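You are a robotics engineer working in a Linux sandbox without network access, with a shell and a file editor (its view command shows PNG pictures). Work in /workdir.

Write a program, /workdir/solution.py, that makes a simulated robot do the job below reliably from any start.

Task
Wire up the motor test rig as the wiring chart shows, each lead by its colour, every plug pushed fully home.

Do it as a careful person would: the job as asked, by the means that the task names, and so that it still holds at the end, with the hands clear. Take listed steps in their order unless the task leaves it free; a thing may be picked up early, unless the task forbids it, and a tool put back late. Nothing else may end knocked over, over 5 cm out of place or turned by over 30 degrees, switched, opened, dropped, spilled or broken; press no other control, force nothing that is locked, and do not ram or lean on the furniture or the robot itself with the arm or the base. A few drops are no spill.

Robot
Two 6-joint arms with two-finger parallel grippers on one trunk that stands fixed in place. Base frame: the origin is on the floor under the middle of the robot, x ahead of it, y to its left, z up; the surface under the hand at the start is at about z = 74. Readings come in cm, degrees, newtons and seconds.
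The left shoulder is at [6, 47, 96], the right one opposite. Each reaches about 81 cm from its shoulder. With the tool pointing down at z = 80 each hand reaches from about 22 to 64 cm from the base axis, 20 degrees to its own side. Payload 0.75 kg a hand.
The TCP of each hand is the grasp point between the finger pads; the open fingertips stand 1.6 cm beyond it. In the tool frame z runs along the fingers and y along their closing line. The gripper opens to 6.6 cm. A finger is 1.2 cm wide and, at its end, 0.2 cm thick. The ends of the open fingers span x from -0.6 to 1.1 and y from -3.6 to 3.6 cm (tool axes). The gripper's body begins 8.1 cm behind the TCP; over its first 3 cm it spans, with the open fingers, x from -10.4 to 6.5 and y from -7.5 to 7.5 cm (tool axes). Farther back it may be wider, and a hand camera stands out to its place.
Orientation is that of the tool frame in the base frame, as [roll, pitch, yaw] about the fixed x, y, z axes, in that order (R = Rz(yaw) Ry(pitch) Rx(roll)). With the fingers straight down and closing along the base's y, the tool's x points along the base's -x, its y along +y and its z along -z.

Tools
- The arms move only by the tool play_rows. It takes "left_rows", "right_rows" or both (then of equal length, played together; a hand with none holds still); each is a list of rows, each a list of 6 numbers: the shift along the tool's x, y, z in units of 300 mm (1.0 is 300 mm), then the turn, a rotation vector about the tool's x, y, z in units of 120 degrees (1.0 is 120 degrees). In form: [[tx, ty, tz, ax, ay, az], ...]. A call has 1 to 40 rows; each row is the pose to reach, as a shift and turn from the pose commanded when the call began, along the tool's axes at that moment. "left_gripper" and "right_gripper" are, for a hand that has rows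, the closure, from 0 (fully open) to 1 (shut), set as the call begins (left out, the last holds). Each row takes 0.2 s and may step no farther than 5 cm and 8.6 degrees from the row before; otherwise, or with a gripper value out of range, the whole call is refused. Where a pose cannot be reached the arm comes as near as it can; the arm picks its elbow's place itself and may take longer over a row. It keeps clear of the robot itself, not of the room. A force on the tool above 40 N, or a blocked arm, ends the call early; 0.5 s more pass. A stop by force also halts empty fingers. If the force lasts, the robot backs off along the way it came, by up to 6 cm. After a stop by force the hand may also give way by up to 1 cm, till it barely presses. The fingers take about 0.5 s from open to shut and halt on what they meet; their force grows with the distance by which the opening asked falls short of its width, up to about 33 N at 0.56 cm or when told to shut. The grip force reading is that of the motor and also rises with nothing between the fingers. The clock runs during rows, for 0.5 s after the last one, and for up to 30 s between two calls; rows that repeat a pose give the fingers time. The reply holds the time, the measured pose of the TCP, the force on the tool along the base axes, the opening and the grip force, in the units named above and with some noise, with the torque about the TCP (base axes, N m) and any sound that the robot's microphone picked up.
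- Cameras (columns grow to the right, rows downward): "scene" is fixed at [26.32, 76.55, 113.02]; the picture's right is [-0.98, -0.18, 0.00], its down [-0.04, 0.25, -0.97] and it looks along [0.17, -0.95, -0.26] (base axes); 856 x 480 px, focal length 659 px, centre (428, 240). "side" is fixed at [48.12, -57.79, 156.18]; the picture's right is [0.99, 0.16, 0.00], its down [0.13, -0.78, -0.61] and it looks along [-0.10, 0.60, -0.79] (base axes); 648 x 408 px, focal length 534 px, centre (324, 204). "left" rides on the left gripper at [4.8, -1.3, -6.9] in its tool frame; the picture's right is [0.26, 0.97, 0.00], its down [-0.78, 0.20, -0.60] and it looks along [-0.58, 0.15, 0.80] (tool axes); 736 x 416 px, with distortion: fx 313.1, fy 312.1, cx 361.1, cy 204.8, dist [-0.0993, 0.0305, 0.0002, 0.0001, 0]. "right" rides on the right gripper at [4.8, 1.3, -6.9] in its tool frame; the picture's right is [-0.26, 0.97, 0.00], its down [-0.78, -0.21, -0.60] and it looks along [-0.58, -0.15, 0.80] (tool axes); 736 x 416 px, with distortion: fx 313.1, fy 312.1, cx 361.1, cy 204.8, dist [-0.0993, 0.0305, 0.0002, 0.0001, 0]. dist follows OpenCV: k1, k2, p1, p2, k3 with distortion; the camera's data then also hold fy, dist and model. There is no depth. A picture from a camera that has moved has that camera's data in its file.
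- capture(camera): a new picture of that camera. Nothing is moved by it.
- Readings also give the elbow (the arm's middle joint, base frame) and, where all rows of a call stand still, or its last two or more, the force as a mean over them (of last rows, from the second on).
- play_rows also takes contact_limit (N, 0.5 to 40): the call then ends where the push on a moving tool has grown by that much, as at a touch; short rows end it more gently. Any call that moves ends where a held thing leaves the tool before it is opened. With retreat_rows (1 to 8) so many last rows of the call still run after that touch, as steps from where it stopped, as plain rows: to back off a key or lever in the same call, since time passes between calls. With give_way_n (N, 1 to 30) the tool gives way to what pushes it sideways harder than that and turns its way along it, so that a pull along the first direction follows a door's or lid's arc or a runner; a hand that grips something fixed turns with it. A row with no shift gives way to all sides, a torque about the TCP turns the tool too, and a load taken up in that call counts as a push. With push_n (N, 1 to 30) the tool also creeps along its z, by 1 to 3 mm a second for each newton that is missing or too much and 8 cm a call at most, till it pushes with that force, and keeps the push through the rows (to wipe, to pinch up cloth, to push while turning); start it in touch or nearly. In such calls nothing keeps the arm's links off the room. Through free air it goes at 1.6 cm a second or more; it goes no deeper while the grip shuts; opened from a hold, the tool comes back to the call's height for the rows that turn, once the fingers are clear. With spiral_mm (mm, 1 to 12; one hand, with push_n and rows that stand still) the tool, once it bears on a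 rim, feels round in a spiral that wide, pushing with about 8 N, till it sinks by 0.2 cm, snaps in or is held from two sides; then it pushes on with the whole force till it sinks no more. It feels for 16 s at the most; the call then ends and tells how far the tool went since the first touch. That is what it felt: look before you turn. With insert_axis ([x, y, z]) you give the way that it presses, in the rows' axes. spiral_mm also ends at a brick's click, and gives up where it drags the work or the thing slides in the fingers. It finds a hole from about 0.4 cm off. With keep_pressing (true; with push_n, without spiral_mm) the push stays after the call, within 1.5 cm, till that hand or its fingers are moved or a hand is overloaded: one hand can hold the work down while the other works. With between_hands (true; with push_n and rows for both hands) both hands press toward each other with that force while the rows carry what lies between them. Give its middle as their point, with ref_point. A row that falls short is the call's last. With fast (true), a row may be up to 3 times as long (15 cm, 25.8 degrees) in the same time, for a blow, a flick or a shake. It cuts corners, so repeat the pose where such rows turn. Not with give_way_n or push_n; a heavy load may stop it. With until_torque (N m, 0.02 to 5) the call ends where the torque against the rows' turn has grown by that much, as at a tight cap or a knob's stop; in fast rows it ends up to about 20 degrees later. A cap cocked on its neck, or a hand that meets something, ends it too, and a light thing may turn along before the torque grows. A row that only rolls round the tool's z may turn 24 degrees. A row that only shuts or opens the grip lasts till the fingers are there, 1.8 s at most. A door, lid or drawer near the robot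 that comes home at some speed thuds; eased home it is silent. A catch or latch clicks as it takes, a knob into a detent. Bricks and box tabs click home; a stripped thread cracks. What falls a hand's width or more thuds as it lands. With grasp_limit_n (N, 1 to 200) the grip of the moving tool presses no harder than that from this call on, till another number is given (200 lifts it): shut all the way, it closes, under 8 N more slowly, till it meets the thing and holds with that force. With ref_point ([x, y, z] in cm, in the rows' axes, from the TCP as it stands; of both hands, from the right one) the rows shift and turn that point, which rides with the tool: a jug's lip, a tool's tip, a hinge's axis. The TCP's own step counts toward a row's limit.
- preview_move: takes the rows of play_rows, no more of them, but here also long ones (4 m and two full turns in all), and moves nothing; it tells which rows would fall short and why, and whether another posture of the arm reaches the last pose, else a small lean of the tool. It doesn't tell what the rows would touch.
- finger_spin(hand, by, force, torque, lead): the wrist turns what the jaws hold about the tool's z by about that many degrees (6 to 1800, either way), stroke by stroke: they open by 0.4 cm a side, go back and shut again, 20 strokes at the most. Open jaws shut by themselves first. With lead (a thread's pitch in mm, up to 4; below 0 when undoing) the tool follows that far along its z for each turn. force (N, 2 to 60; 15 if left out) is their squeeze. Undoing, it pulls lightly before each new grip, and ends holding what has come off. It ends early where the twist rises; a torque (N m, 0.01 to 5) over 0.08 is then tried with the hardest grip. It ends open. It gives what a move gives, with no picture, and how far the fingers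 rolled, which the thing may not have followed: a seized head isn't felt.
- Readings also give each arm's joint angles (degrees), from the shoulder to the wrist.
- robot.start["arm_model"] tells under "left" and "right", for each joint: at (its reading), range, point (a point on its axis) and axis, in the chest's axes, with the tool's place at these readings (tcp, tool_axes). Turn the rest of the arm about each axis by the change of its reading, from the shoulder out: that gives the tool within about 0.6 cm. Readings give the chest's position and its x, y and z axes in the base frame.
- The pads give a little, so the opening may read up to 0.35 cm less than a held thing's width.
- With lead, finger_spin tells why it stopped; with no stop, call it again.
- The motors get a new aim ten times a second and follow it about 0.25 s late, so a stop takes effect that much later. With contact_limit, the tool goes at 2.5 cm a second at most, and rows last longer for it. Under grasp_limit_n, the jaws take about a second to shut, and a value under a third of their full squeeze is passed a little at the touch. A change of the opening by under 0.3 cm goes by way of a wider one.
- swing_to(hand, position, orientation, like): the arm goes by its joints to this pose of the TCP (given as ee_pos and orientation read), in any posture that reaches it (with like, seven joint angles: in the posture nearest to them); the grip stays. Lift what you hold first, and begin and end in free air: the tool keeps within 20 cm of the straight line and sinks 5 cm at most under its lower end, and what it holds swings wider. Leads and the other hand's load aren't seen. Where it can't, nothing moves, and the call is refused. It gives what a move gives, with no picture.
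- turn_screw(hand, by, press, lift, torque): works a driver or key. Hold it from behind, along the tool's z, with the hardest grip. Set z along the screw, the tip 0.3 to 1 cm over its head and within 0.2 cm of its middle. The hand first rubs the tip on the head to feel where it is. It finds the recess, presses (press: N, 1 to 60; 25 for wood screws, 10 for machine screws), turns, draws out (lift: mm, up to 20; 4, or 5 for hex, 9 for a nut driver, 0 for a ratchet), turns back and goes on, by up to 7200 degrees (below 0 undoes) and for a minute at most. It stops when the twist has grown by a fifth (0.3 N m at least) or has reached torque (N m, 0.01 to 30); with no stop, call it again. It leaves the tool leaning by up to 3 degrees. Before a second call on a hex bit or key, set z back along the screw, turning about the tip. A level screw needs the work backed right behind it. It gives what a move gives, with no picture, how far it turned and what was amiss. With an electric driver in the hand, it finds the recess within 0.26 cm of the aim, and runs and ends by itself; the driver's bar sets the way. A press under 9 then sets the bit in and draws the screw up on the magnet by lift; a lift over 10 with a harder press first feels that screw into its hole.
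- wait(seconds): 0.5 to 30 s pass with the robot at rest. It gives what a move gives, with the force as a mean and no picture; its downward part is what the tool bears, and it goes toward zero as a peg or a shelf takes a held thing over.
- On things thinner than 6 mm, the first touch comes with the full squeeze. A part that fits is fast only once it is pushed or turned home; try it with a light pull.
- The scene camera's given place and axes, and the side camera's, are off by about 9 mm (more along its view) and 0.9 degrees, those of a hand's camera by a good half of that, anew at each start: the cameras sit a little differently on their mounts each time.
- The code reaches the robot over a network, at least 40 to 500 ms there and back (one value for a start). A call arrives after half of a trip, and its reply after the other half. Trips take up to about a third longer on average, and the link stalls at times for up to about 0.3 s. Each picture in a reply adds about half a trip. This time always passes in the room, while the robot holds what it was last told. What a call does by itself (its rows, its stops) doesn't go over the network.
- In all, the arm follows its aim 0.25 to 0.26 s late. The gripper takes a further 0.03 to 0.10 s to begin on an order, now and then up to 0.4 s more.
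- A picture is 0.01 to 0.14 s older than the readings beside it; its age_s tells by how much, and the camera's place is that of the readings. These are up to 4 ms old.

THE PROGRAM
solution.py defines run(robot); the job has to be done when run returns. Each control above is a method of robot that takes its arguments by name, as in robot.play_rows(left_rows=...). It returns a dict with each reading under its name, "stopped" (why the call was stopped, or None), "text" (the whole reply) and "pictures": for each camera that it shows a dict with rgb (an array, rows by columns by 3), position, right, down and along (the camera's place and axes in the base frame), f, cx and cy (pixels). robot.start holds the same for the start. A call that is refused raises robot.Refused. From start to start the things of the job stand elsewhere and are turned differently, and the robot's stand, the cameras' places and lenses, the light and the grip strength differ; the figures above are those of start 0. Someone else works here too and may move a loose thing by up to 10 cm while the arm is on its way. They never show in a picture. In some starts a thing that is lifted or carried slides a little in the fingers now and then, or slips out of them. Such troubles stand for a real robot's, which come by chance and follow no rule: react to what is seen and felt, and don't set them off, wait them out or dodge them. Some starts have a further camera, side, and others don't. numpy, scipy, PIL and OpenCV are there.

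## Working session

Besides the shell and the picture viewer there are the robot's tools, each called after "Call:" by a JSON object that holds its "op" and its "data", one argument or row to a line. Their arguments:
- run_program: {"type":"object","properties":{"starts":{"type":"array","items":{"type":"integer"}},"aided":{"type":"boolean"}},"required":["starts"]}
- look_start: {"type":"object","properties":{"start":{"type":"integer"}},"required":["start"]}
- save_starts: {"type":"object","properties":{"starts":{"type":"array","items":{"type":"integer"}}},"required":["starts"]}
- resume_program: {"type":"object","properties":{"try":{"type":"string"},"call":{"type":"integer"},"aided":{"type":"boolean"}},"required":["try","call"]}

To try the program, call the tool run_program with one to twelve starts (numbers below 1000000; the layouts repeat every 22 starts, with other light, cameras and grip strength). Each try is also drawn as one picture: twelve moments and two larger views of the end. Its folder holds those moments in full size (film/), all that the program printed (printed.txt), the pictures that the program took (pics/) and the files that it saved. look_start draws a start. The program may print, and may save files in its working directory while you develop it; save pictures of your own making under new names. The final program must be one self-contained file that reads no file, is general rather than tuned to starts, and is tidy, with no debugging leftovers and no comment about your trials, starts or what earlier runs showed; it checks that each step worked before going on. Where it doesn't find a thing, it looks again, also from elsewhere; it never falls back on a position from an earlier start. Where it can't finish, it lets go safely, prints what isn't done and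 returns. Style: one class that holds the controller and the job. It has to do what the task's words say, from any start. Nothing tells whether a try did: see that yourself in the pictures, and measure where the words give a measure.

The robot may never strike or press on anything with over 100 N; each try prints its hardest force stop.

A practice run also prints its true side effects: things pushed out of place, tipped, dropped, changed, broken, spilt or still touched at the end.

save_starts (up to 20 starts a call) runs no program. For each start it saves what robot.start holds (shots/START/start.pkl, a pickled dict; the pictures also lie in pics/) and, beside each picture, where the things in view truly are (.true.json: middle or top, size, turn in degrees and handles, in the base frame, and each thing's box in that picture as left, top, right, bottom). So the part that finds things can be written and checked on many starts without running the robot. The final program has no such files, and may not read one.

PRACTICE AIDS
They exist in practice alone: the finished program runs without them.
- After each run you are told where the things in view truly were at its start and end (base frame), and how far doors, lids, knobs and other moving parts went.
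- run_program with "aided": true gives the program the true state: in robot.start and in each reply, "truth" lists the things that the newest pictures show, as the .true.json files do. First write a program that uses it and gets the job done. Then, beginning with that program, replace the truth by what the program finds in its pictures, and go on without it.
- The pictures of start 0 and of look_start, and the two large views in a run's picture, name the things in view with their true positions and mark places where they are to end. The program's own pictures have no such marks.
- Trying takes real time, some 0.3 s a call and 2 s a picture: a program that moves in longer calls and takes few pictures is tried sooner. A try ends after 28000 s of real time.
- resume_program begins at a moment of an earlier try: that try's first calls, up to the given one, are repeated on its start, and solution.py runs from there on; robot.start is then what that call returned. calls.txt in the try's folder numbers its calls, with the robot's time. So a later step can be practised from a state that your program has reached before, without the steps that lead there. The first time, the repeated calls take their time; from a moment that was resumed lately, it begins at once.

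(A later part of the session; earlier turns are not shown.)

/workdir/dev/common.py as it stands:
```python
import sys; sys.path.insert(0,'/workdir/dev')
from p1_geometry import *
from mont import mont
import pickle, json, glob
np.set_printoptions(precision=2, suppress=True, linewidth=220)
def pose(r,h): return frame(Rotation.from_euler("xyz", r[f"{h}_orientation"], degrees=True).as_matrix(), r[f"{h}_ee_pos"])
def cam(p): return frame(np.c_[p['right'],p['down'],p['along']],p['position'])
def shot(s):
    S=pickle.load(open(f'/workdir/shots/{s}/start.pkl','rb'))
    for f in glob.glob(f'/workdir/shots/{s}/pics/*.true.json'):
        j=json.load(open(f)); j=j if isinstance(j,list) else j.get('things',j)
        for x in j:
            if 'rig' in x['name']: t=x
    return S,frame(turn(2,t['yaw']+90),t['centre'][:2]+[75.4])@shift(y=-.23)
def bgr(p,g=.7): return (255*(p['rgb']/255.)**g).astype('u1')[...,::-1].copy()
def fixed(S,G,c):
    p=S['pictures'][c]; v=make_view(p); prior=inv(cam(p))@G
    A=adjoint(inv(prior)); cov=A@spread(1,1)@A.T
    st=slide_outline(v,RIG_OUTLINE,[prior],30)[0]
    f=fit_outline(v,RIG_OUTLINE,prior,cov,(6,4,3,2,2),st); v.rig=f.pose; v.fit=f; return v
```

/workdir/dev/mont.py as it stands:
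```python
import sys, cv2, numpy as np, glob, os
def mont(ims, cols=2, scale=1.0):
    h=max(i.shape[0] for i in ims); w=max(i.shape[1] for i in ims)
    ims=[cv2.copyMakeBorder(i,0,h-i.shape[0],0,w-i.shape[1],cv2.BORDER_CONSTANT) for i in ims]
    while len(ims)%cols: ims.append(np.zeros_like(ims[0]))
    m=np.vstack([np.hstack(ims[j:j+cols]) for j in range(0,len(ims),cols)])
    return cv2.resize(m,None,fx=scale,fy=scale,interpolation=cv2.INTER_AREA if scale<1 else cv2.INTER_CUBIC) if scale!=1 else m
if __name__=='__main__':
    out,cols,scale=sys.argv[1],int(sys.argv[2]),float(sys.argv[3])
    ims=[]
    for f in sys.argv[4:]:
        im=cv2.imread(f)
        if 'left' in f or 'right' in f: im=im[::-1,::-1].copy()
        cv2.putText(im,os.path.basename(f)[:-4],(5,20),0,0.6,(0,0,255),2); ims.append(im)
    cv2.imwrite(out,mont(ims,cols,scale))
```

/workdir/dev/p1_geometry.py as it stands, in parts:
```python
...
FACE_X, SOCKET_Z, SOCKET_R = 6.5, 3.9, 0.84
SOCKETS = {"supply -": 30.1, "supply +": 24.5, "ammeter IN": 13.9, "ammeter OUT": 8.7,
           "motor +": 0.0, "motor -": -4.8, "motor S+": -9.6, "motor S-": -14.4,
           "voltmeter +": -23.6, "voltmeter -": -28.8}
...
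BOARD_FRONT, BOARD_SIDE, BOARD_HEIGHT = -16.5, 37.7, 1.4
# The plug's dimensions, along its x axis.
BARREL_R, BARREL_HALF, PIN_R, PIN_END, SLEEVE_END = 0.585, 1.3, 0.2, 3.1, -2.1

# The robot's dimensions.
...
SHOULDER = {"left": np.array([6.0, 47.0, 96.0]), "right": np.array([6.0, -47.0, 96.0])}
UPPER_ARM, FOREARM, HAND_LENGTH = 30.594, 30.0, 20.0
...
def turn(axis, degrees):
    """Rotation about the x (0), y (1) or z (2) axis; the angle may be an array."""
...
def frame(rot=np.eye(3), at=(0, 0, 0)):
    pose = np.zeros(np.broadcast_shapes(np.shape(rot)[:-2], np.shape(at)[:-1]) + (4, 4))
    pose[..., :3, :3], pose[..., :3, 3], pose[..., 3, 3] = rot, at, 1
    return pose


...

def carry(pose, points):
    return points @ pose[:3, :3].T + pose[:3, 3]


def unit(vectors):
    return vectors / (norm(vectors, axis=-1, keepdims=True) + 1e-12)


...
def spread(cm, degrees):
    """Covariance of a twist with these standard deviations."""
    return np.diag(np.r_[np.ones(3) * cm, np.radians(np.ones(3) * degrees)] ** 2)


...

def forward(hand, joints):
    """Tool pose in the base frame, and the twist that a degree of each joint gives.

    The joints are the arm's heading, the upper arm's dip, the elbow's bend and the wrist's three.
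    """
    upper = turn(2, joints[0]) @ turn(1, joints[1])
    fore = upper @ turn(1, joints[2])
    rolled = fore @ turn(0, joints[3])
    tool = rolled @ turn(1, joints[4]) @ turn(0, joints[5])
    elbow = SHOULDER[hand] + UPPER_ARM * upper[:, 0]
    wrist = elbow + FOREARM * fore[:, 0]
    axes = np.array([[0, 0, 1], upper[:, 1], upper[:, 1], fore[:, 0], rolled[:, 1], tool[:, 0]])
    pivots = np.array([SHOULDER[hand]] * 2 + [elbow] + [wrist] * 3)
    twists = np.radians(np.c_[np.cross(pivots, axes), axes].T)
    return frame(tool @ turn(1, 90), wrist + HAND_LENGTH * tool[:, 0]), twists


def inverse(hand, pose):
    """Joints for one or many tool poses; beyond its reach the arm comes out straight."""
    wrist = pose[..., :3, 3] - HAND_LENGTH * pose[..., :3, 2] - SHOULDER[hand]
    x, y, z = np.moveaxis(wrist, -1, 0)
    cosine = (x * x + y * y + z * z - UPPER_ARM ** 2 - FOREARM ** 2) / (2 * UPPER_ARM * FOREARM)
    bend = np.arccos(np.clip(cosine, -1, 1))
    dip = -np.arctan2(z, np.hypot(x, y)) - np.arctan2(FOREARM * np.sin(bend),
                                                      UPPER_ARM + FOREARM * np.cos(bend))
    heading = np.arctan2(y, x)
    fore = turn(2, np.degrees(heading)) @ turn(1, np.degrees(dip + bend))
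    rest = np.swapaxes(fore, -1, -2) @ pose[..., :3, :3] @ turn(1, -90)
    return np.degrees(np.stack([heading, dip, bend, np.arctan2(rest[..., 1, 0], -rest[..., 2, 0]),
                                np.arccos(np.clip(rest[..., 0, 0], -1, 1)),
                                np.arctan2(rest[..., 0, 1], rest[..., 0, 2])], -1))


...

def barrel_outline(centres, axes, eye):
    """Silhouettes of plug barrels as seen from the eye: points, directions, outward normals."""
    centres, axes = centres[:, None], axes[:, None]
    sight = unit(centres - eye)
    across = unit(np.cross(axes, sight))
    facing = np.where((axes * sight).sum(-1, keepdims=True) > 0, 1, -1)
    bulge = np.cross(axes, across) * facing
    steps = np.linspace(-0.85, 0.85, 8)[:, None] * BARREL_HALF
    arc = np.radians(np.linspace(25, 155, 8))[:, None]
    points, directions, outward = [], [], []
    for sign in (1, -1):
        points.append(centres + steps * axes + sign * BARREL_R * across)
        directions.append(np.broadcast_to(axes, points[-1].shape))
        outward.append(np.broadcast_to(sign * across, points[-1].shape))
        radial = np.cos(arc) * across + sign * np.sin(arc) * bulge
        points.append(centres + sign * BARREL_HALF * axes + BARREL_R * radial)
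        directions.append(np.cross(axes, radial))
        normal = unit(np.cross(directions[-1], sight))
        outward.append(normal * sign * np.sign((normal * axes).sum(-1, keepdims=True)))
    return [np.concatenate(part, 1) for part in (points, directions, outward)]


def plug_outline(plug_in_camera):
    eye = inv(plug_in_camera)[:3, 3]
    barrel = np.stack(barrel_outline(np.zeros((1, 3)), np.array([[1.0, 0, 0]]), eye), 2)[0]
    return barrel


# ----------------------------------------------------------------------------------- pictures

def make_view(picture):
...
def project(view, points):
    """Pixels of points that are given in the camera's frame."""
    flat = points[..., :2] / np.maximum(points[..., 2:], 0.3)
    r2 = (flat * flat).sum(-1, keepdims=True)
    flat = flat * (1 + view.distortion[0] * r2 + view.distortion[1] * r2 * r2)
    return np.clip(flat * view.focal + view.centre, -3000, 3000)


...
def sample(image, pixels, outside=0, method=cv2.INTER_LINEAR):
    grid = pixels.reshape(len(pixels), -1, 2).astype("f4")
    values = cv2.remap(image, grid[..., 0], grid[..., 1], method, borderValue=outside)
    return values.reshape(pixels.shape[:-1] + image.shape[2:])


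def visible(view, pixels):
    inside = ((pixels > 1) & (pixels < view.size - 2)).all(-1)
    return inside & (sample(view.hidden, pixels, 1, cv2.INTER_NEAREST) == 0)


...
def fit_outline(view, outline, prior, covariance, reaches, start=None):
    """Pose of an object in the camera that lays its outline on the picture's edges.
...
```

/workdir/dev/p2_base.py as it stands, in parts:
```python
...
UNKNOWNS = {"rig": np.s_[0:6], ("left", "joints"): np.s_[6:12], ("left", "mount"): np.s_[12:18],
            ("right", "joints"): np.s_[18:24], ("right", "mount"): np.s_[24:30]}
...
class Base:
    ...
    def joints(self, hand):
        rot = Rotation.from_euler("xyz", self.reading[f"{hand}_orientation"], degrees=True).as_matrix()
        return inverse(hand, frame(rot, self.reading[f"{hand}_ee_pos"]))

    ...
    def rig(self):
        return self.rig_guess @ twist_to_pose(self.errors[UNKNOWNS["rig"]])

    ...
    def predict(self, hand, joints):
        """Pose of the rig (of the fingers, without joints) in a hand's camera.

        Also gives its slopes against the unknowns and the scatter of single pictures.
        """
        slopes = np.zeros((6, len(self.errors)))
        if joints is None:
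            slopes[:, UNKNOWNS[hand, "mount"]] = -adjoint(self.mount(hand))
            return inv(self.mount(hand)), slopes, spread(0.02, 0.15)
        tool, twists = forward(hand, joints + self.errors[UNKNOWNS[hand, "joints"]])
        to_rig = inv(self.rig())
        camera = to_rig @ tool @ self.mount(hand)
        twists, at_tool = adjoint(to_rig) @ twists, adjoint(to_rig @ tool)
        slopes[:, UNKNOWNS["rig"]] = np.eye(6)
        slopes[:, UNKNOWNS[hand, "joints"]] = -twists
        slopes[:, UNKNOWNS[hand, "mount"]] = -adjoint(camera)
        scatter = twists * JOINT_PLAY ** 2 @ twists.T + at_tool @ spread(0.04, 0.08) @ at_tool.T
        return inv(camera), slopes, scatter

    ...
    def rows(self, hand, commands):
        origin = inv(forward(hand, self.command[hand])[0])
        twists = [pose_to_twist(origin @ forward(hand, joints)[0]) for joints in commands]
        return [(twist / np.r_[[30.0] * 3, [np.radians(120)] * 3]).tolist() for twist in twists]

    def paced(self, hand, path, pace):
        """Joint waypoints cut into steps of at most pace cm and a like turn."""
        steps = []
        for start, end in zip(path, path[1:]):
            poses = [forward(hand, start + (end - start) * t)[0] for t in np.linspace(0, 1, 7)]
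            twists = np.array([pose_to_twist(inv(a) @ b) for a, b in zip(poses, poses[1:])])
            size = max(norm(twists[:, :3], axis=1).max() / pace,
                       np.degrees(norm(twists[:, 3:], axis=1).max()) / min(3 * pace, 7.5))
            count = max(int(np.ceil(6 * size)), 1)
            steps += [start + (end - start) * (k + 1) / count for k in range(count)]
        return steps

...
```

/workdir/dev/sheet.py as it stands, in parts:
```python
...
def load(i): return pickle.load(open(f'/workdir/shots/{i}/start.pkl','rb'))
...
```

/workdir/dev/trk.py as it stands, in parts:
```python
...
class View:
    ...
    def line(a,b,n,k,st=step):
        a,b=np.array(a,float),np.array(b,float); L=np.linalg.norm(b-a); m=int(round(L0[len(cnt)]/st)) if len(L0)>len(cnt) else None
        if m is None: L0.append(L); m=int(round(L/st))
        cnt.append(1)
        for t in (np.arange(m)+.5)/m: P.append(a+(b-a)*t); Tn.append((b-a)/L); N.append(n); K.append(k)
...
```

View /workdir/v/a.jpg

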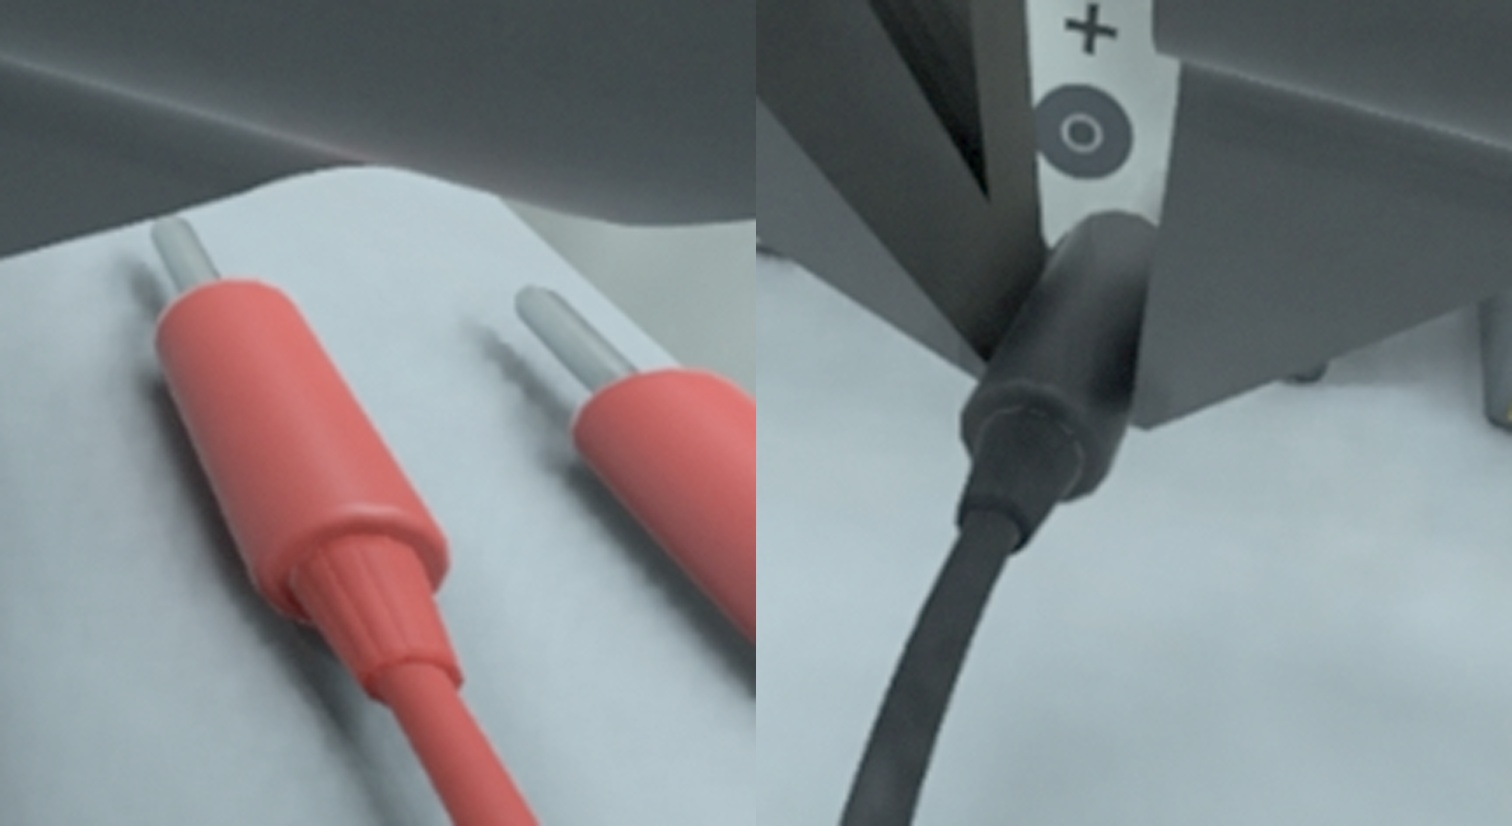

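```bash
cd /workdir && mkdir -p dev/old && cp dev/p1_geometry.py dev/p2_base.py dev/old/ && python3 - <<'E'
import re
s=open('/workdir/dev/p1_geometry.py').read()
# vectorised forward kinematics
a=s.index('def forward(hand, joints):'); b=s.index('def inverse(hand, pose):')
s=s[:a]+'''def links(hand, joints):
    """Frames of the upper arm, the forearm, the rolled forearm and the hand.

    The joints are the arm's heading, the upper arm's dip, the elbow's bend and the wrist's three.
    """
    heading, dip, bend, roll, pitch, spin = np.moveaxis(joints, -1, 0)
    upper = frame(turn(2, heading) @ turn(1, dip), SHOULDER[hand])
    fore = upper @ frame(turn(1, bend), (UPPER_ARM, 0, 0))
    rolled = fore @ frame(turn(0, roll), (FOREARM, 0, 0))
    return upper, fore, rolled, rolled @ frame(turn(1, pitch) @ turn(0, spin))


def forward(hand, joints):
    """Tool poses in the base frame for one or many sets of joints."""
    return links(hand, joints)[-1] @ frame(turn(1, 90), (HAND_LENGTH, 0, 0))


def joint_twists(hand, joints):
    """The twist, in the base frame, that a degree of each joint gives."""
    upper, fore, rolled, wrist = links(hand, joints)
    axes = np.array([(0, 0, 1), upper[:3, 1], upper[:3, 1], fore[:3, 0], rolled[:3, 1], wrist[:3, 0]])
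    pivots = np.array([link[:3, 3] for link in (upper, upper, fore, wrist, wrist, wrist)])
    return np.radians(np.c_[np.cross(pivots, axes), axes].T)


'''+s[b:]
s=s.replace('''def carry(pose, points):
    return points @ pose[:3, :3].T + pose[:3, 3]
''','''def carry(pose, points):
    """Points of a frame in its parent; many poses give one cloud each."""
    at = pose[:3, 3] if pose.ndim == 2 else pose[..., None, :3, 3]
    return points @ np.swapaxes(pose[..., :3, :3], -1, -2) + at
''')
a=s.index('def barrel_outline('); b=s.index('# ----------------------------------------------------------------------------------- pictures')
s=s[:a]+'''def plug_outline(poses):
    """Silhouettes of plugs, each in its own frame, for one or many poses in a camera."""
    eye = inv(poses)[..., None, :3, 3]
    along = np.array([1.0, 0, 0])
    toward = unit(eye * (0, 1, 1))
    across = np.cross(along, toward)
    flank = np.r_[np.linspace(-1.1, 1.1, 8), -1.6, -1.8, -2.0][:, None]
    radius = np.where(flank < -BARREL_HALF, np.interp(flank, (SLEEVE_END, -BARREL_HALF), SLEEVE_R), BARREL_R)
    arc = np.radians(np.linspace(25, 155, 8))[:, None]
    parts = []
    for sign in (1, -1):
        points = flank * along + sign * radius * across
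        parts.append((points, points * 0 + along, points * 0 + sign * across))
        end = sign * (BARREL_HALF - RIM_R)
        radial = np.cos(arc) * across - np.sin(arc) * toward * np.sign(sign * (eye[..., :1] - end))
        points, tangent = end * along + (BARREL_R - RIM_R) * radial, np.cross(along, radial)
        outward = unit(np.cross(tangent, points - eye))
        outward *= sign * np.sign(outward[..., :1])
        parts.append((points + RIM_R * outward, tangent, outward))
    return np.concatenate([np.stack(part, -2) for part in parts], -3)


def plug_solid(rear=SLEEVE_END):
    """Point cloud whose convex hull covers a plug."""
    angle = np.arange(12) * np.pi / 6
    rings = [(rear, SLEEVE_R[0]), (-BARREL_HALF, BARREL_R), (BARREL_HALF, BARREL_R)]
    return np.vstack([np.c_[angle * 0 + x, r * np.cos(angle), r * np.sin(angle)] for x, r in rings])


'''+s[b:]
s=s.replace('''BARREL_R, BARREL_HALF, PIN_R, PIN_END, SLEEVE_END = 0.585, 1.3, 0.2, 3.1, -2.1
''','''BARREL_R, BARREL_HALF, RIM_R, PIN_END = 0.585, 1.3, 0.08, 3.1
SLEEVE_END, SLEEVE_R = -2.1, (0.27, 0.39)
''')
open('/workdir/dev/p1_geometry.py','w').write(s)
t=open('/workdir/dev/p2_base.py').read()
t=t.replace("tool, twists = forward(hand, joints + self.errors[UNKNOWNS[hand, \"joints\"]])","joints = joints + self.errors[UNKNOWNS[hand, \"joints\"]]\n        tool, twists = forward(hand, joints), joint_twists(hand, joints)")
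t=t.replace("forward(hand, self.command[hand])[0]","forward(hand, self.command[hand])").replace("forward(hand, joints)[0]","forward(hand, joints)").replace("(end - start) * t)[0]","(end - start) * t)")
open('/workdir/dev/p2_base.py','w').write(t)
E
cat > dev/p2_plugs.py <<'E'
from p1_geometry import *

# Colours of the leads against the board's grey.
TINTS = {"black": (0.35, 0.35, 0.35), "red": (1.27, 0.45, 0.42), "yellow": (1.48, 1.2, 0.36),
         "green": (0.4, 0.96, 0.55), "blue": (0.4, 0.64, 1.14)}


def in_sight(view, points):
    """Pixels of points in the camera's frame, and which of them the picture shows."""
    pixels = project(view, points)
    ahead = (points[..., 2] > 2) & (norm(points[..., :2], axis=-1) < 1.8 * points[..., 2])
    return pixels, ahead & visible(view, pixels)


def board_grid(step, height):
    x, y = np.meshgrid(np.arange(BOARD_FRONT - 1, FACE_X, step), np.arange(-BOARD_SIDE, BOARD_SIDE, step))
    return np.stack([x, y, x * 0 + height], -1)


def board_colour(view):
    """The board's colour in a picture, or None where too little of it shows."""
    pixels, seen = in_sight(view, carry(view.rig, board_grid(0.7, 0)))
    return np.median(sample(view.colour, pixels)[seen], 0) if seen.sum() > 40 else None


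def chroma(colours):
    level = colours.mean(-1, keepdims=True)
    return (colours - level) / (level + 0.15)


def likeness(colours, name):
    """How much colours, given against the board's, look like a lead's: about 1 on it, 0 off it."""
    found = chroma(colours)
    if name == "black":
        return -np.log(colours.mean(-1) + 0.05) - 2 * np.maximum(norm(found, axis=-1) - 0.1, 0)
    wanted = chroma(np.array(TINTS[name], "f4"))
    along = found @ wanted / (wanted @ wanted)
    return np.clip(along - norm(found / norm(wanted) - along[..., None] * unit(wanted), axis=-1), 0, 1)


def tinted(view, name):
    """The view with one lead's colour as its only dark thing."""
    like = likeness(view.colour / view.white, name).astype("f4")
    return SimpleNamespace(**{**vars(view), "like": like, "signal": -100 * like, "grey": like * 0 + 80})


def plug_scores(view, poses):
    """How well a tinted view shows a plug at each pose in the camera, from 0 to 1."""
    points, _, outward = np.moveaxis(plug_outline(poses), -2, 0)
    step = outward * np.maximum(0.13, 1.5 * poses[:, 2, 3] / view.focal[0])[:, None, None]
    flanks = np.r_[1:8:2, 20:27:2]
    ends = np.broadcast_to(np.array([[2.2, 0, 0], [2.5, 0, 0], [2.8, 0, 0]]), (len(poses), 3, 3))
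    inner = np.concatenate([points - step, points[:, flanks] * (1, 0, 0), -0.75 * ends], 1)
    outer = np.concatenate([points + step, (points + 2 * step)[:, flanks], ends], 1)
    (inner, inner_seen), (outer, outer_seen) = (in_sight(view, carry(poses, p)) for p in (inner, outer))
    contrast = np.clip((sample(view.like, inner) - sample(view.like, outer)) / 0.5, -1, 1)
    seen = inner_seen & outer_seen
    return (contrast * seen).sum(1) / np.maximum(seen.sum(1), 0.7 * seen.shape[1])


def grid(*axes):
    return np.array(list(product(*axes)), float).T


def find_plugs(view, name):
    """Plugs of a colour that lie on the board, as (score, pose in the rig frame), best first."""
    view = tinted(view, name)
    plane = board_grid(0.15, BARREL_R)
    pixels, seen = in_sight(view, carry(view.rig, plane))
    like = np.where(seen, sample(view.like, pixels), 0).astype("f4")
    thick = cv2.GaussianBlur(cv2.erode(like, np.ones((5, 5))), (0, 0), 2) - np.maximum(cv2.blur(like, (31, 31)), 0)
    peaks = (thick > 0.15) & (thick == cv2.dilate(thick, np.ones((13, 13))))
    yaw, along, across = grid(np.arange(0, 360, 12), np.linspace(-1, 1, 9), np.linspace(-0.3, 0.3, 5))
    around = frame(turn(2, yaw)) @ frame(at=np.c_[along, across, 0 * yaw])
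    freedom = spread((0.3, 0.3, 0.02), (0.1, 0.5, 8))
    plugs = []
    for point in plane[peaks][np.argsort(-thick[peaks])[:8]]:
        poses = view.rig @ frame(at=point) @ around
        best = poses[plug_scores(view, poses).argmax()]
        for _ in range(2):
            best = fit_outline(view, plug_outline, best, freedom, (5, 3, 2)).pose
        pose = inv(view.rig) @ best
        plugs.append((plug_scores(view, best[None])[0], lying(pose[0, 3], pose[1, 3], heading(pose))))
    plugs.sort(key=lambda plug: -plug[0])
    return [(score, pose) for k, (score, pose) in enumerate(plugs)
            if all(apart(pose, other) > 1.0 for _, other in plugs[:k])]


def lying(x, y, yaw):
    return frame(turn(2, yaw), (x, y, BARREL_R))


def heading(pose):
    return np.degrees(np.arctan2(pose[1, 0], pose[0, 0]))


def apart(pose, other):
    return norm(pose[:3, 3] - other[:3, 3])
E
cat > dev/x3.py <<'E'
from common import *
from p2_plugs import *
import time
PL={'blue':[(3.3,-5.55,90),(-.3,-5.55,90)],'green':[(-3.7,-5.55,90),(-7.3,-5.55,90)],'black':[(-3.7,6,-90),(-7.3,6,-90)],'yellow':[(-10.7,-5.55,90),(-14.3,-5.55,90)],'red':[(-10.7,6,-90),(-14.3,6,-90)]}
V=pickle.load(open('dev/plugviews.pkl','rb'))[::2]
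T={c:[] for c in PL}; F={c:[] for c in PL}; M={c:[] for c in PL}; t=time.time()
for i,e in enumerate(V):
    v=make_view(e['pic']); v.rig=e['rig']; v.hidden=e['hidden']; v.white=board_colour(v).astype('f4')
    for c in PL:
        res=find_plugs(v,c); hit=set()
        for s,P in res:
            d=[apart(P,lying(*p)) for p in PL[c]]; k=int(np.argmin(d))
            if d[k]<1.2:
                E=inv(lying(*PL[c][k]))@P; T[c].append((s,E[0,3],E[1,3],heading(E),norm((v.rig@P)[:3,3]),i)); hit.add(k)
            else: F[c].append((round(s,2),i,P[:2,3].round(1)))
        for k,p in enumerate(PL[c]):
            if k not in hit and in_sight(v,carry(v.rig@lying(*p),plug_solid()))[1].all(): M[c].append((i,round(norm((v.rig@lying(*p))[:3,3]))))
print((time.time()-t)/len(V)/5)
for c in PL:
    A=np.array(T[c]); g=A[:,0]>.55
    print(c,len(A),g.sum(),'score',np.percentile(A[:,0],[5,25,50,75]),'err',np.median(A[g,1:4],0),A[g,1:4].std(0),'flips',[(int(a[5]),round(a[0],2)) for a in A if abs(a[3])>20 and a[0]>.4])
    print('   false',sorted(F[c],key=lambda f:-f[0])[:4],'missed',M[c])
E
python3 dev/x3.py
```

```text
0.1880203831870601
blue 63 61 score [0.65 0.9  0.91 0.92] err [ 0.02 -0.04 -0.24] [ 0.12  0.03 21.5 ] flips [(25, np.float64(0.63)), (25, np.float64(0.49))]
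   false [(np.float64(0.48), 26, array([  3.5, -10.8])), (np.float64(0.42), 43, array([  2.2, -25.5])), (np.float64(0.41), 26, array([ -0. , -26.3])), (np.float64(0.4), 42, array([  2.3, -25.9]))] missed []
green 42 42 score [0.82 0.88 0.91 0.92] err [-0.   -0.04  0.1 ] [0.19 0.04 2.09] flips []
   false [(np.float64(0.44), 26, array([ -6.5, -25.7])), (np.float64(0.38), 43, array([ -5. , -26.4]))] missed []
black 48 46 score [0.63 0.75 0.85 0.89] err [-0.08  0.02  0.14] [ 0.18  0.07 26.22] flips [(17, np.float64(0.55)), (26, np.float64(0.91))]
   false [(np.float64(0.8), 17, array([-17.3,  25.8])), (np.float64(0.71), 26, array([  7.4, -20.3])), (np.float64(0.7), 16, array([ 7.4, 19.5])), (np.float64(0.69), 8, array([  7.2, -20.4]))] missed [(17, 30), (18, 22)]
yellow 20 20 score [0.7  0.88 0.9  0.91] err [-0.02 -0.02  0.05] [ 0.15  0.04 63.9 ] flips [(2, np.float64(0.69)), (17, np.float64(0.73)), (51, np.float64(0.75))]
   false [(np.float64(0.54), 41, array([-11.2, -26.8])), (np.float64(0.52), 26, array([-11.3, -26. ])), (np.float64(0.5), 24, array([-12.1, -27.3])), (np.float64(0.48), 25, array([-11.9, -27.4]))] missed []
red 27 27 score [0.69 0.84 0.9  0.93] err [-0.06  0.02  0.02] [ 0.2   0.06 48.79] flips [(41, np.float64(0.84)), (52, np.float64(0.82))]
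   false [] missed []
```

```bash
cd /workdir && cat > dev/draw.py <<'E'
from common import *
from p2_plugs import *
def draw_plug(im,v,P,col=(255,0,255),text=None,k=1):
    for p in project(v,carry(P,plug_outline(P)[:,0])): cv2.circle(im,tuple(int(x) for x in (p*k+(k-1)/2)*16),12 if k==1 else 20,col,-1,cv2.LINE_AA,4)
    a,b=project(v,carry(P,np.array([[1.5,0,0],[3.1,0,0]])))*k+(k-1)/2
    cv2.line(im,tuple(int(x) for x in a*16),tuple(int(x) for x in b*16),col,1,cv2.LINE_AA,4)
    return b
def upright(im,labels=(),title=''):
    im=im[::-1,::-1].copy()
    for p,t in labels: cv2.putText(im,t,(int(im.shape[1]-p[0]),int(im.shape[0]-p[1])),0,.5,(0,0,255),1,cv2.LINE_AA)
    cv2.putText(im,title,(5,18),0,.6,(0,255,255),2); return im
E
cat > dev/x4.py <<'E'
from draw import *
V=pickle.load(open('dev/plugviews.pkl','rb'))[::2]; ims=[]
for i in map(int,sys.argv[1:]):
    e=V[i]; v=make_view(e['pic']); v.rig=e['rig']; v.hidden=e['hidden']; v.white=board_colour(v).astype('f4'); im=bgr(e['pic']); L=[]
    for c in TINTS:
        for s,P in find_plugs(v,c):
            if s>.4: L.append((draw_plug(im,v,v.rig@P),'%s%.2f'%(c[:3],s)))
    ims.append(upright(im,L,str(i)))
cv2.imwrite('v/a.jpg',mont(ims,2))
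E
python3 dev/x4.py 17 26 41 52 25 2
```

```text
(no output)
```

View /workdir/v/a.jpg

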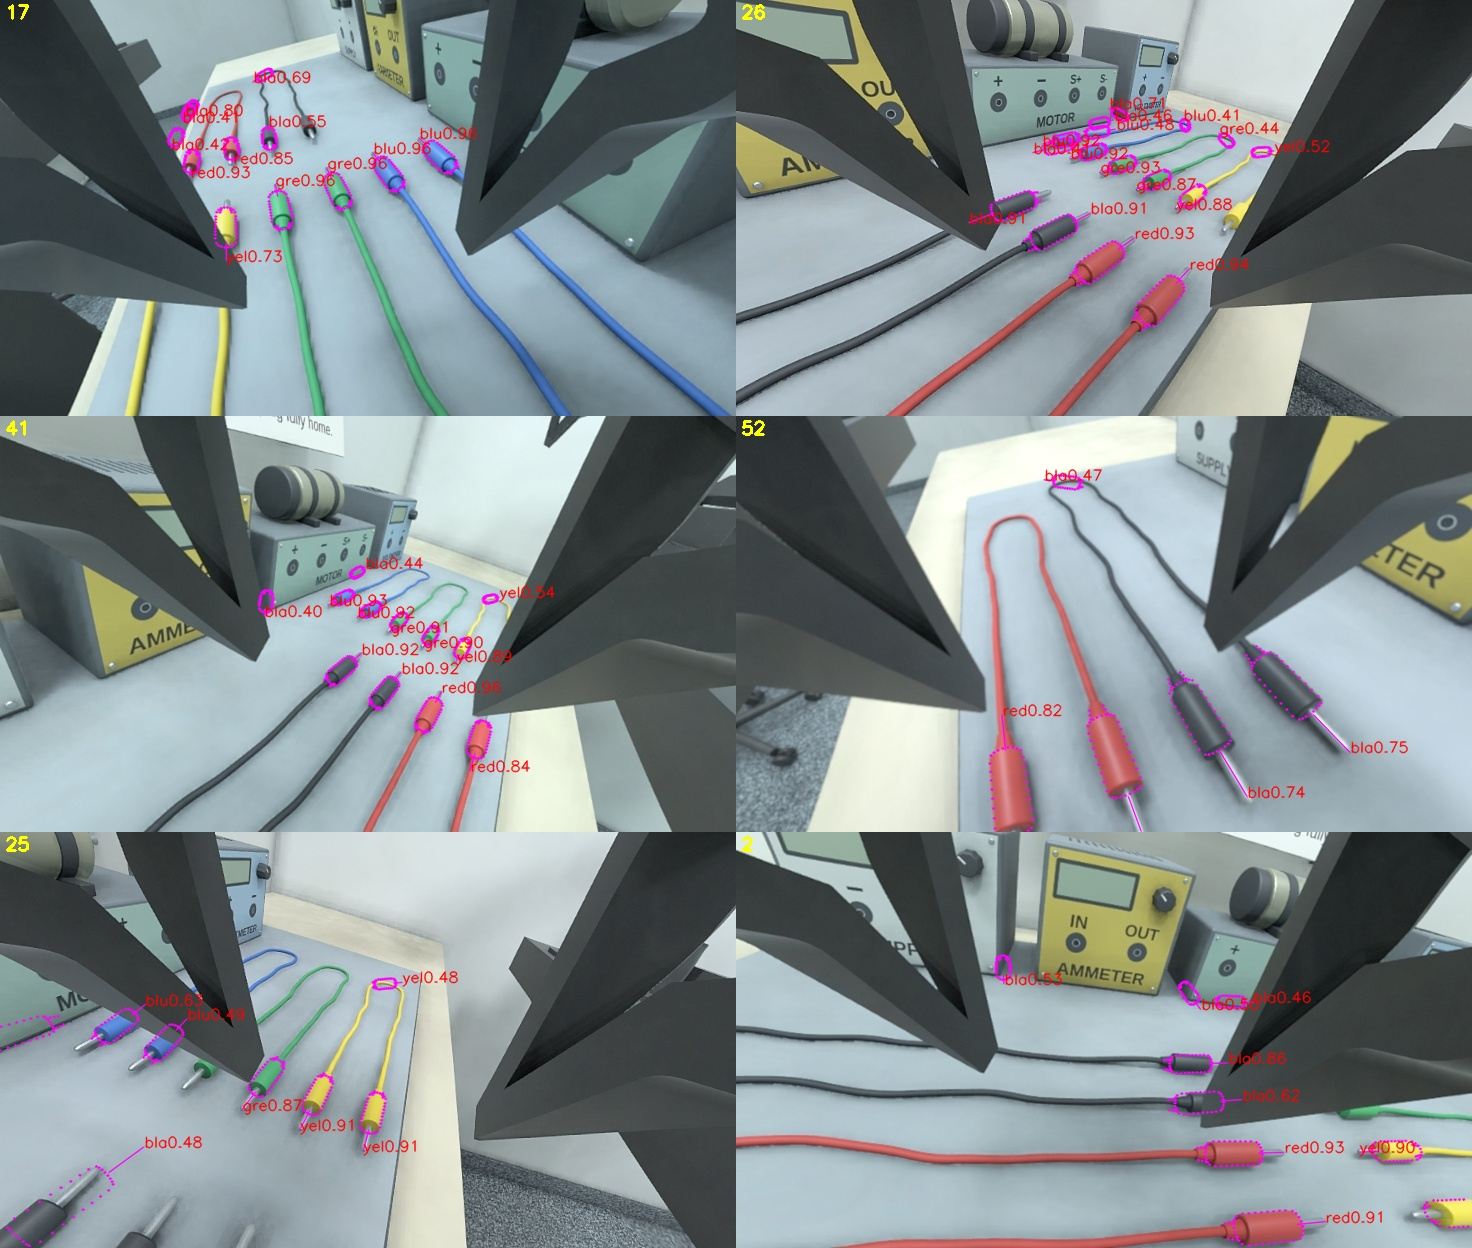

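```bash
cd /workdir && python3 - <<'E'
s=open('/workdir/dev/p2_plugs.py').read()
a=s.index('def plug_scores('); b=s.index('def lying(')
s=s[:a]+'''def plug_scores(view, poses, least_seen=0.7):
    """How well a tinted view shows a plug at each pose in the camera, up to 1."""
    points, _, outward = np.moveaxis(plug_outline(poses), -2, 0)
    step = outward * np.maximum(0.13, 1.5 * poses[:, 2, 3] / view.focal[0])[:, None, None]
    flanks = np.r_[1:8:2, 20:27:2]
    pin = np.broadcast_to(np.linspace((2.2, 0, 0), (2.9, 0, 0), 5), (len(poses), 5, 3))
    inner = np.concatenate([points - step, points[:, flanks] * (1, 0, 0), -0.8 * pin], 1)
    outer = np.concatenate([points + step, (points + 2 * step)[:, flanks], pin], 1)
    (inner, inner_seen), (outer, outer_seen) = (in_sight(view, carry(poses, p)) for p in (inner, outer))
    contrast = np.clip((sample(view.like, inner) - sample(view.like, outer)) / 0.5, -1, 1)
    seen = inner_seen & outer_seen
    return (contrast * seen).sum(1) / np.maximum(seen.sum(1), least_seen * seen.shape[1])


def grid(*axes):
    return np.array(list(product(*axes)), float).T


def find_plugs(view, name):
    """Plugs of a colour that lie on the board, best first; poses are in the rig frame."""
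    view = tinted(view, name)
    plane = board_grid(0.15, BARREL_R)
    pixels, seen = in_sight(view, carry(view.rig, plane))
    like = np.where(seen, sample(view.like, pixels), 0).astype("f4")
    thick = cv2.GaussianBlur(cv2.erode(like, np.ones((5, 5))), (0, 0), 2) - np.maximum(cv2.blur(like, (31, 31)), 0)
    sight = inv(view.rig)[:3, 3] - plane
    peaks = (thick > 0.12) & (thick == cv2.dilate(thick, np.ones((13, 13))))
    peaks &= (norm(sight, axis=-1) < 42) & (unit(sight)[..., 2] > 0.33)
    yaw, along, across = grid(np.arange(0, 360, 12), np.linspace(-1, 1, 9), np.linspace(-0.3, 0.3, 5))
    around = frame(turn(2, yaw)) @ frame(at=np.c_[along, across, 0 * yaw])
    freedom = spread((0.3, 0.3, 0.02), (0.1, 0.5, 8))
    plugs = []
    for point in plane[peaks][np.argsort(-thick[peaks])[:12]]:
        poses = view.rig @ frame(at=point) @ around
        pose = poses[plug_scores(view, poses).argmax()]
        for reaches in ((6, 4), (4, 3, 2)):
            both = np.array([fit_outline(view, plug_outline, pose @ frame(turn(2, flip)), freedom, reaches).pose
                             for flip in (0, 180)])
            scores = plug_scores(view, both)
            pose = both[scores.argmax()]
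        whole = in_sight(view, carry(pose, np.linspace((-2.3, 0, 0), (2.3, 0, 0), 9)))[1].all()
        pose = inv(view.rig) @ pose
        if BOARD_FRONT < pose[0, 3] < FACE_X - BARREL_R:
            plugs.append(SimpleNamespace(pose=lying(*pose[:2, 3], heading(pose)), score=scores.max(), whole=whole))
    plugs.sort(key=lambda plug: -plug.score)
    return [plug for k, plug in enumerate(plugs) if all(apart(plug.pose, other.pose) > 1 for other in plugs[:k])]


def find_held(view, name, expected):
    """Pose in the camera, and score, of a gripped plug that may have slid from where it is expected."""
    view = tinted(view, name)
    along, up, pitch = grid(np.linspace(-1, 1, 17), np.linspace(-0.6, 0.6, 11), np.linspace(-24, 24, 13))
    poses = expected @ frame(turn(1, pitch), np.c_[along, 0 * up, up])
    scores = plug_scores(view, poses, 0.35) - 0.08 * norm([along, 2 * up, pitch / 20], axis=0)
    freedom = spread((0.25, 0.02, 0.15), (0.1, 5, 0.4))
    pose = fit_outline(view, plug_outline, poses[scores.argmax()], freedom, (6, 4, 3, 3)).pose
    return pose, plug_scores(view, pose[None], 0.35)[0]


def find_seated(view, name, socket):
    """Depth of the pin, and score, of the plug that sticks in a socket."""
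    view = tinted(view, name)
    depths = np.arange(0.2, 2.3, 0.05)
    poses = view.rig @ at_socket(socket, depths)
    best = poses[plug_scores(view, poses, 0.5).argmax()]
    pose = fit_outline(view, plug_outline, best, spread((0.3, 0.03, 0.03), (0.1, 1.5, 1.5)), (4, 3, 2)).pose
    return (inv(view.rig) @ pose)[0, 3] + PIN_END - FACE_X, plug_scores(view, pose[None], 0.5)[0]


def at_socket(socket, depth, roll=0.0):
    """Pose of a plug whose pin is that deep in a socket (in front of it, below 0)."""
    at = np.multiply.outer(depth, (1, 0, 0)) + (FACE_X - PIN_END, SOCKETS[socket], SOCKET_Z)
    return frame(turn(0, roll), at)


'''+s[b:]
s=s.replace("np.arange(BOARD_FRONT - 1, FACE_X, step)","np.arange(BOARD_FRONT - 1, FACE_X + 0.5, step)")
open('/workdir/dev/p2_plugs.py','w').write(s)
E
cat > dev/x3.py <<'E'
from common import *
from p2_plugs import *
import time
PL={'blue':[(3.3,-5.55,90),(-.3,-5.55,90)],'green':[(-3.7,-5.55,90),(-7.3,-5.55,90)],'black':[(-3.7,6,-90),(-7.3,6,-90)],'yellow':[(-10.7,-5.55,90),(-14.3,-5.55,90)],'red':[(-10.7,6,-90),(-14.3,6,-90)]}
V=pickle.load(open('dev/plugviews.pkl','rb'))[1::2]
T={c:[] for c in PL}; F={c:[] for c in PL}; M={c:[] for c in PL}; t=time.time()
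for i,e in enumerate(V):
    v=make_view(e['pic']); v.rig=e['rig']; v.hidden=e['hidden']; v.white=board_colour(v).astype('f4')
    for c in PL:
        res=find_plugs(v,c); hit=set()
        for r in res:
            s,P=float(r.score),r.pose
            d=[apart(P,lying(*p)) for p in PL[c]]; k=int(np.argmin(d))
            if d[k]<1.2:
                hit.add(k)
                if r.whole: E=inv(lying(*PL[c][k]))@P; T[c].append((s,E[0,3],E[1,3],heading(E),norm((v.rig@P)[:3,3]),i))
            elif r.whole: F[c].append((round(s,2),i,P[:2,3].round(1)))
        for k,p in enumerate(PL[c]):
            if k not in hit and in_sight(v,carry(v.rig@lying(*p),plug_solid()))[1].all(): M[c].append((i,round(norm((v.rig@lying(*p))[:3,3]))))
print((time.time()-t)/len(V)/5)
for c in PL:
    A=np.array(T[c]); g=A[:,0]>.55
    print(c,len(A),g.sum(),'score',np.percentile(A[:,0],[0,5,25,50,75]),'err',np.median(A[g,1:4],0),A[g,1:4].std(0),'flips',[(int(a[5]),round(a[0],2)) for a in A if abs(a[3])>20 and a[0]>.4])
    print('   false',sorted(F[c],key=lambda f:-f[0])[:4],'missed',M[c])
E
python3 dev/x3.py; python3 - <<'E'
import sys; sys.path.insert(0,'/workdir/dev')
from common import *
print({tuple(np.round(shot(s)[0]['chest position'],0)) for s in range(26)}, {tuple(np.round(shot(s)[0]['arm_model']['left']['point'][1],0)) for s in range(26)})
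E
```

```text
0.410444542994866
blue 52 52 score [0.86 0.88 0.9  0.91 0.92] err [ 0.02 -0.04 -0.29] [0.07 0.04 0.81] flips []
   false [(0.41, 41, array([  3.6, -11.4]))] missed [(24, 27), (25, 36), (25, 34)]
green 41 41 score [0.77 0.84 0.9  0.91 0.92] err [ 0.01 -0.04  0.02] [0.14 0.04 1.4 ] flips []
   false [] missed [(25, 33), (25, 31)]
black 39 38 score [0.54 0.72 0.78 0.83 0.88] err [-0.11  0.02  0.14] [ 0.1   0.07 36.91] flips [(13, np.float64(0.54)), (50, np.float64(0.83)), (50, np.float64(0.81))]
   false [(0.69, 50, array([-5.1, -5.7])), (0.69, 50, array([ 1.7, -8.2])), (0.62, 50, array([-8.7, -5.8])), (0.57, 34, array([ 1.8, -6.1]))] missed [(27, 19)]
yellow 15 15 score [0.85 0.86 0.9  0.91 0.92] err [-0.07 -0.01 -0.  ] [0.14 0.04 0.43] flips []
   false [(0.48, 43, array([-13.3, -26.9]))] missed [(25, 30)]
red 18 18 score [0.85 0.86 0.88 0.9  0.92] err [-0.17  0.02  0.09] [0.19 0.04 0.76] flips []
   false [] missed []
{(np.float64(0.0), np.float64(-0.0), np.float64(96.0))} {(np.float64(6.0), np.float64(47.0), np.float64(0.0))}
```

```bash
cd /workdir && cat > dev/x4.py <<'E'
from draw import *
V=pickle.load(open('dev/plugviews.pkl','rb'))[1::2]; ims=[]
for i in map(int,sys.argv[1:]):
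    e=V[i]; v=make_view(e['pic']); v.rig=e['rig']; v.hidden=e['hidden']; v.white=board_colour(v).astype('f4'); im=bgr(e['pic']); L=[]
    for c in ['black']:
        for r in find_plugs(v,c):
            if r.score>.4: L.append((draw_plug(im,v,v.rig@r.pose),'%s%.2f'%(c[:3],r.score)))
    ims.append(upright(im,L,str(i))); ims.append(upright(cv2.cvtColor(np.clip(tinted(v,'black').like*150+60,0,255).astype('u1'),cv2.COLOR_GRAY2BGR)))
cv2.imwrite('v/a.jpg',mont(ims,2))
E
python3 dev/x4.py 50 13 27
```

```text
(no output)
```

View /workdir/v/a.jpg

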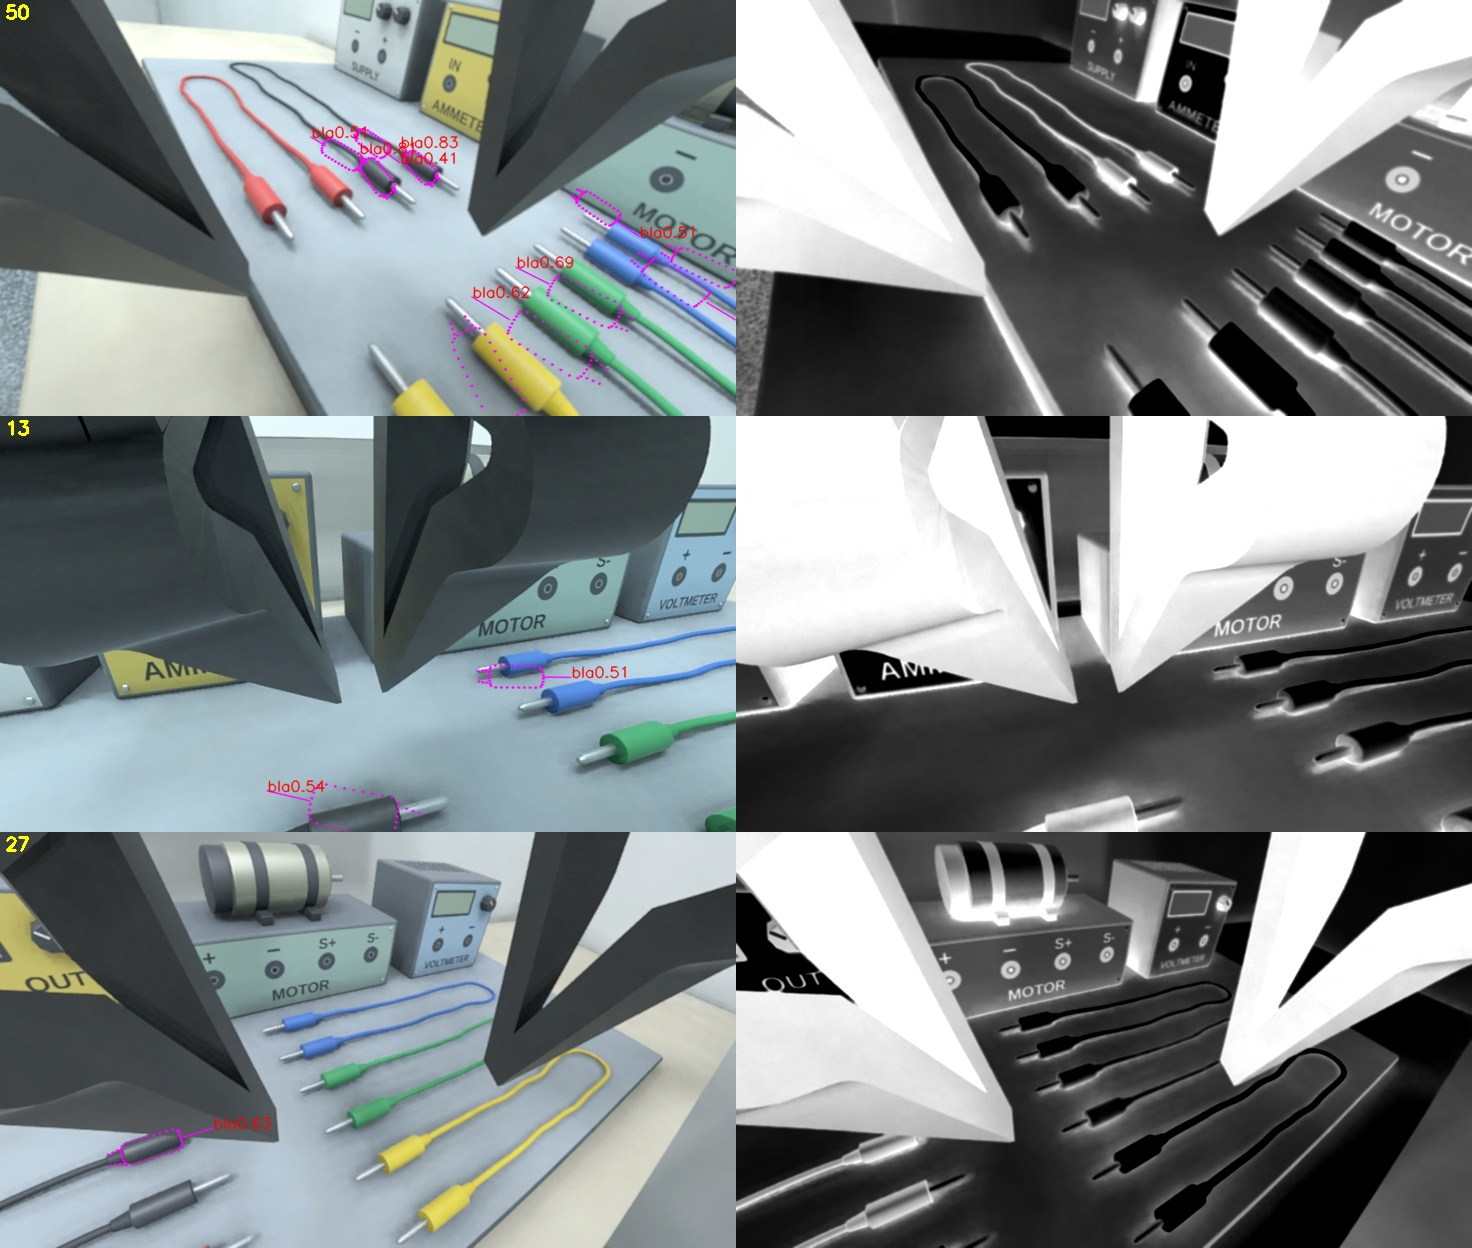

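```bash
cd /workdir && python3 - <<'E'
s=open('/workdir/dev/p2_plugs.py').read()
s=s.replace("return -np.log(colours.mean(-1) + 0.05) - 2 * np.maximum(norm(found, axis=-1) - 0.1, 0)",
"return np.clip(-np.log(colours.mean(-1) + 0.05), 0, np.maximum(3 - 10 * norm(found, axis=-1), 0.35))")
s=s.replace("""np.linspace((2.2, 0, 0), (2.9, 0, 0), 5), (len(poses), 5, 3))""","""np.linspace((2.1, 0, 0), (2.9, 0, 0), 9), (len(poses), 9, 3))""")
open('/workdir/dev/p2_plugs.py','w').write(s)
E
python3 dev/x3.py
```

```text
0.4547259660867544
blue 53 53 score [0.61 0.88 0.91 0.92 0.93] err [ 0.02 -0.04 -0.29] [ 0.1   0.08 20.46] flips [(3, np.float64(0.61))]
   false [(0.69, 23, array([ 3.6, -7. ])), (0.45, 41, array([  3.6, -11.4]))] missed [(24, 27), (25, 36), (25, 34)]
green 41 41 score [0.79 0.85 0.91 0.92 0.93] err [ 0.01 -0.04  0.02] [0.14 0.04 1.4 ] flips []
   false [] missed [(25, 33), (25, 31)]
black 38 38 score [0.6  0.7  0.79 0.85 0.89] err [-0.11  0.02  0.17] [ 0.17  0.07 50.44] flips [(13, np.float64(0.6)), (27, np.float64(0.7)), (50, np.float64(0.84)), (50, np.float64(0.82))]
   false [(0.57, 45, array([-3.6,  4.6])), (0.56, 5, array([-4.2, 10.7])), (0.56, 42, array([-4.1, 10.2])), (0.55, 41, array([-0.4, -5.4]))] missed [(16, 18), (27, 19), (33, 17)]
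yellow 15 15 score [0.86 0.87 0.9  0.91 0.93] err [-0.07 -0.01 -0.  ] [0.14 0.04 0.43] flips []
   false [(0.52, 43, array([-13.3, -26.9])), (0.43, 49, array([-11.2,  -3.9])), (0.15, 28, array([ -8.1, -38.7])), (0.15, 28, array([-12. , -38.8]))] missed [(25, 30)]
red 18 18 score [0.86 0.87 0.89 0.9  0.93] err [-0.17  0.02  0.09] [0.19 0.04 0.76] flips []
   false [] missed []
```

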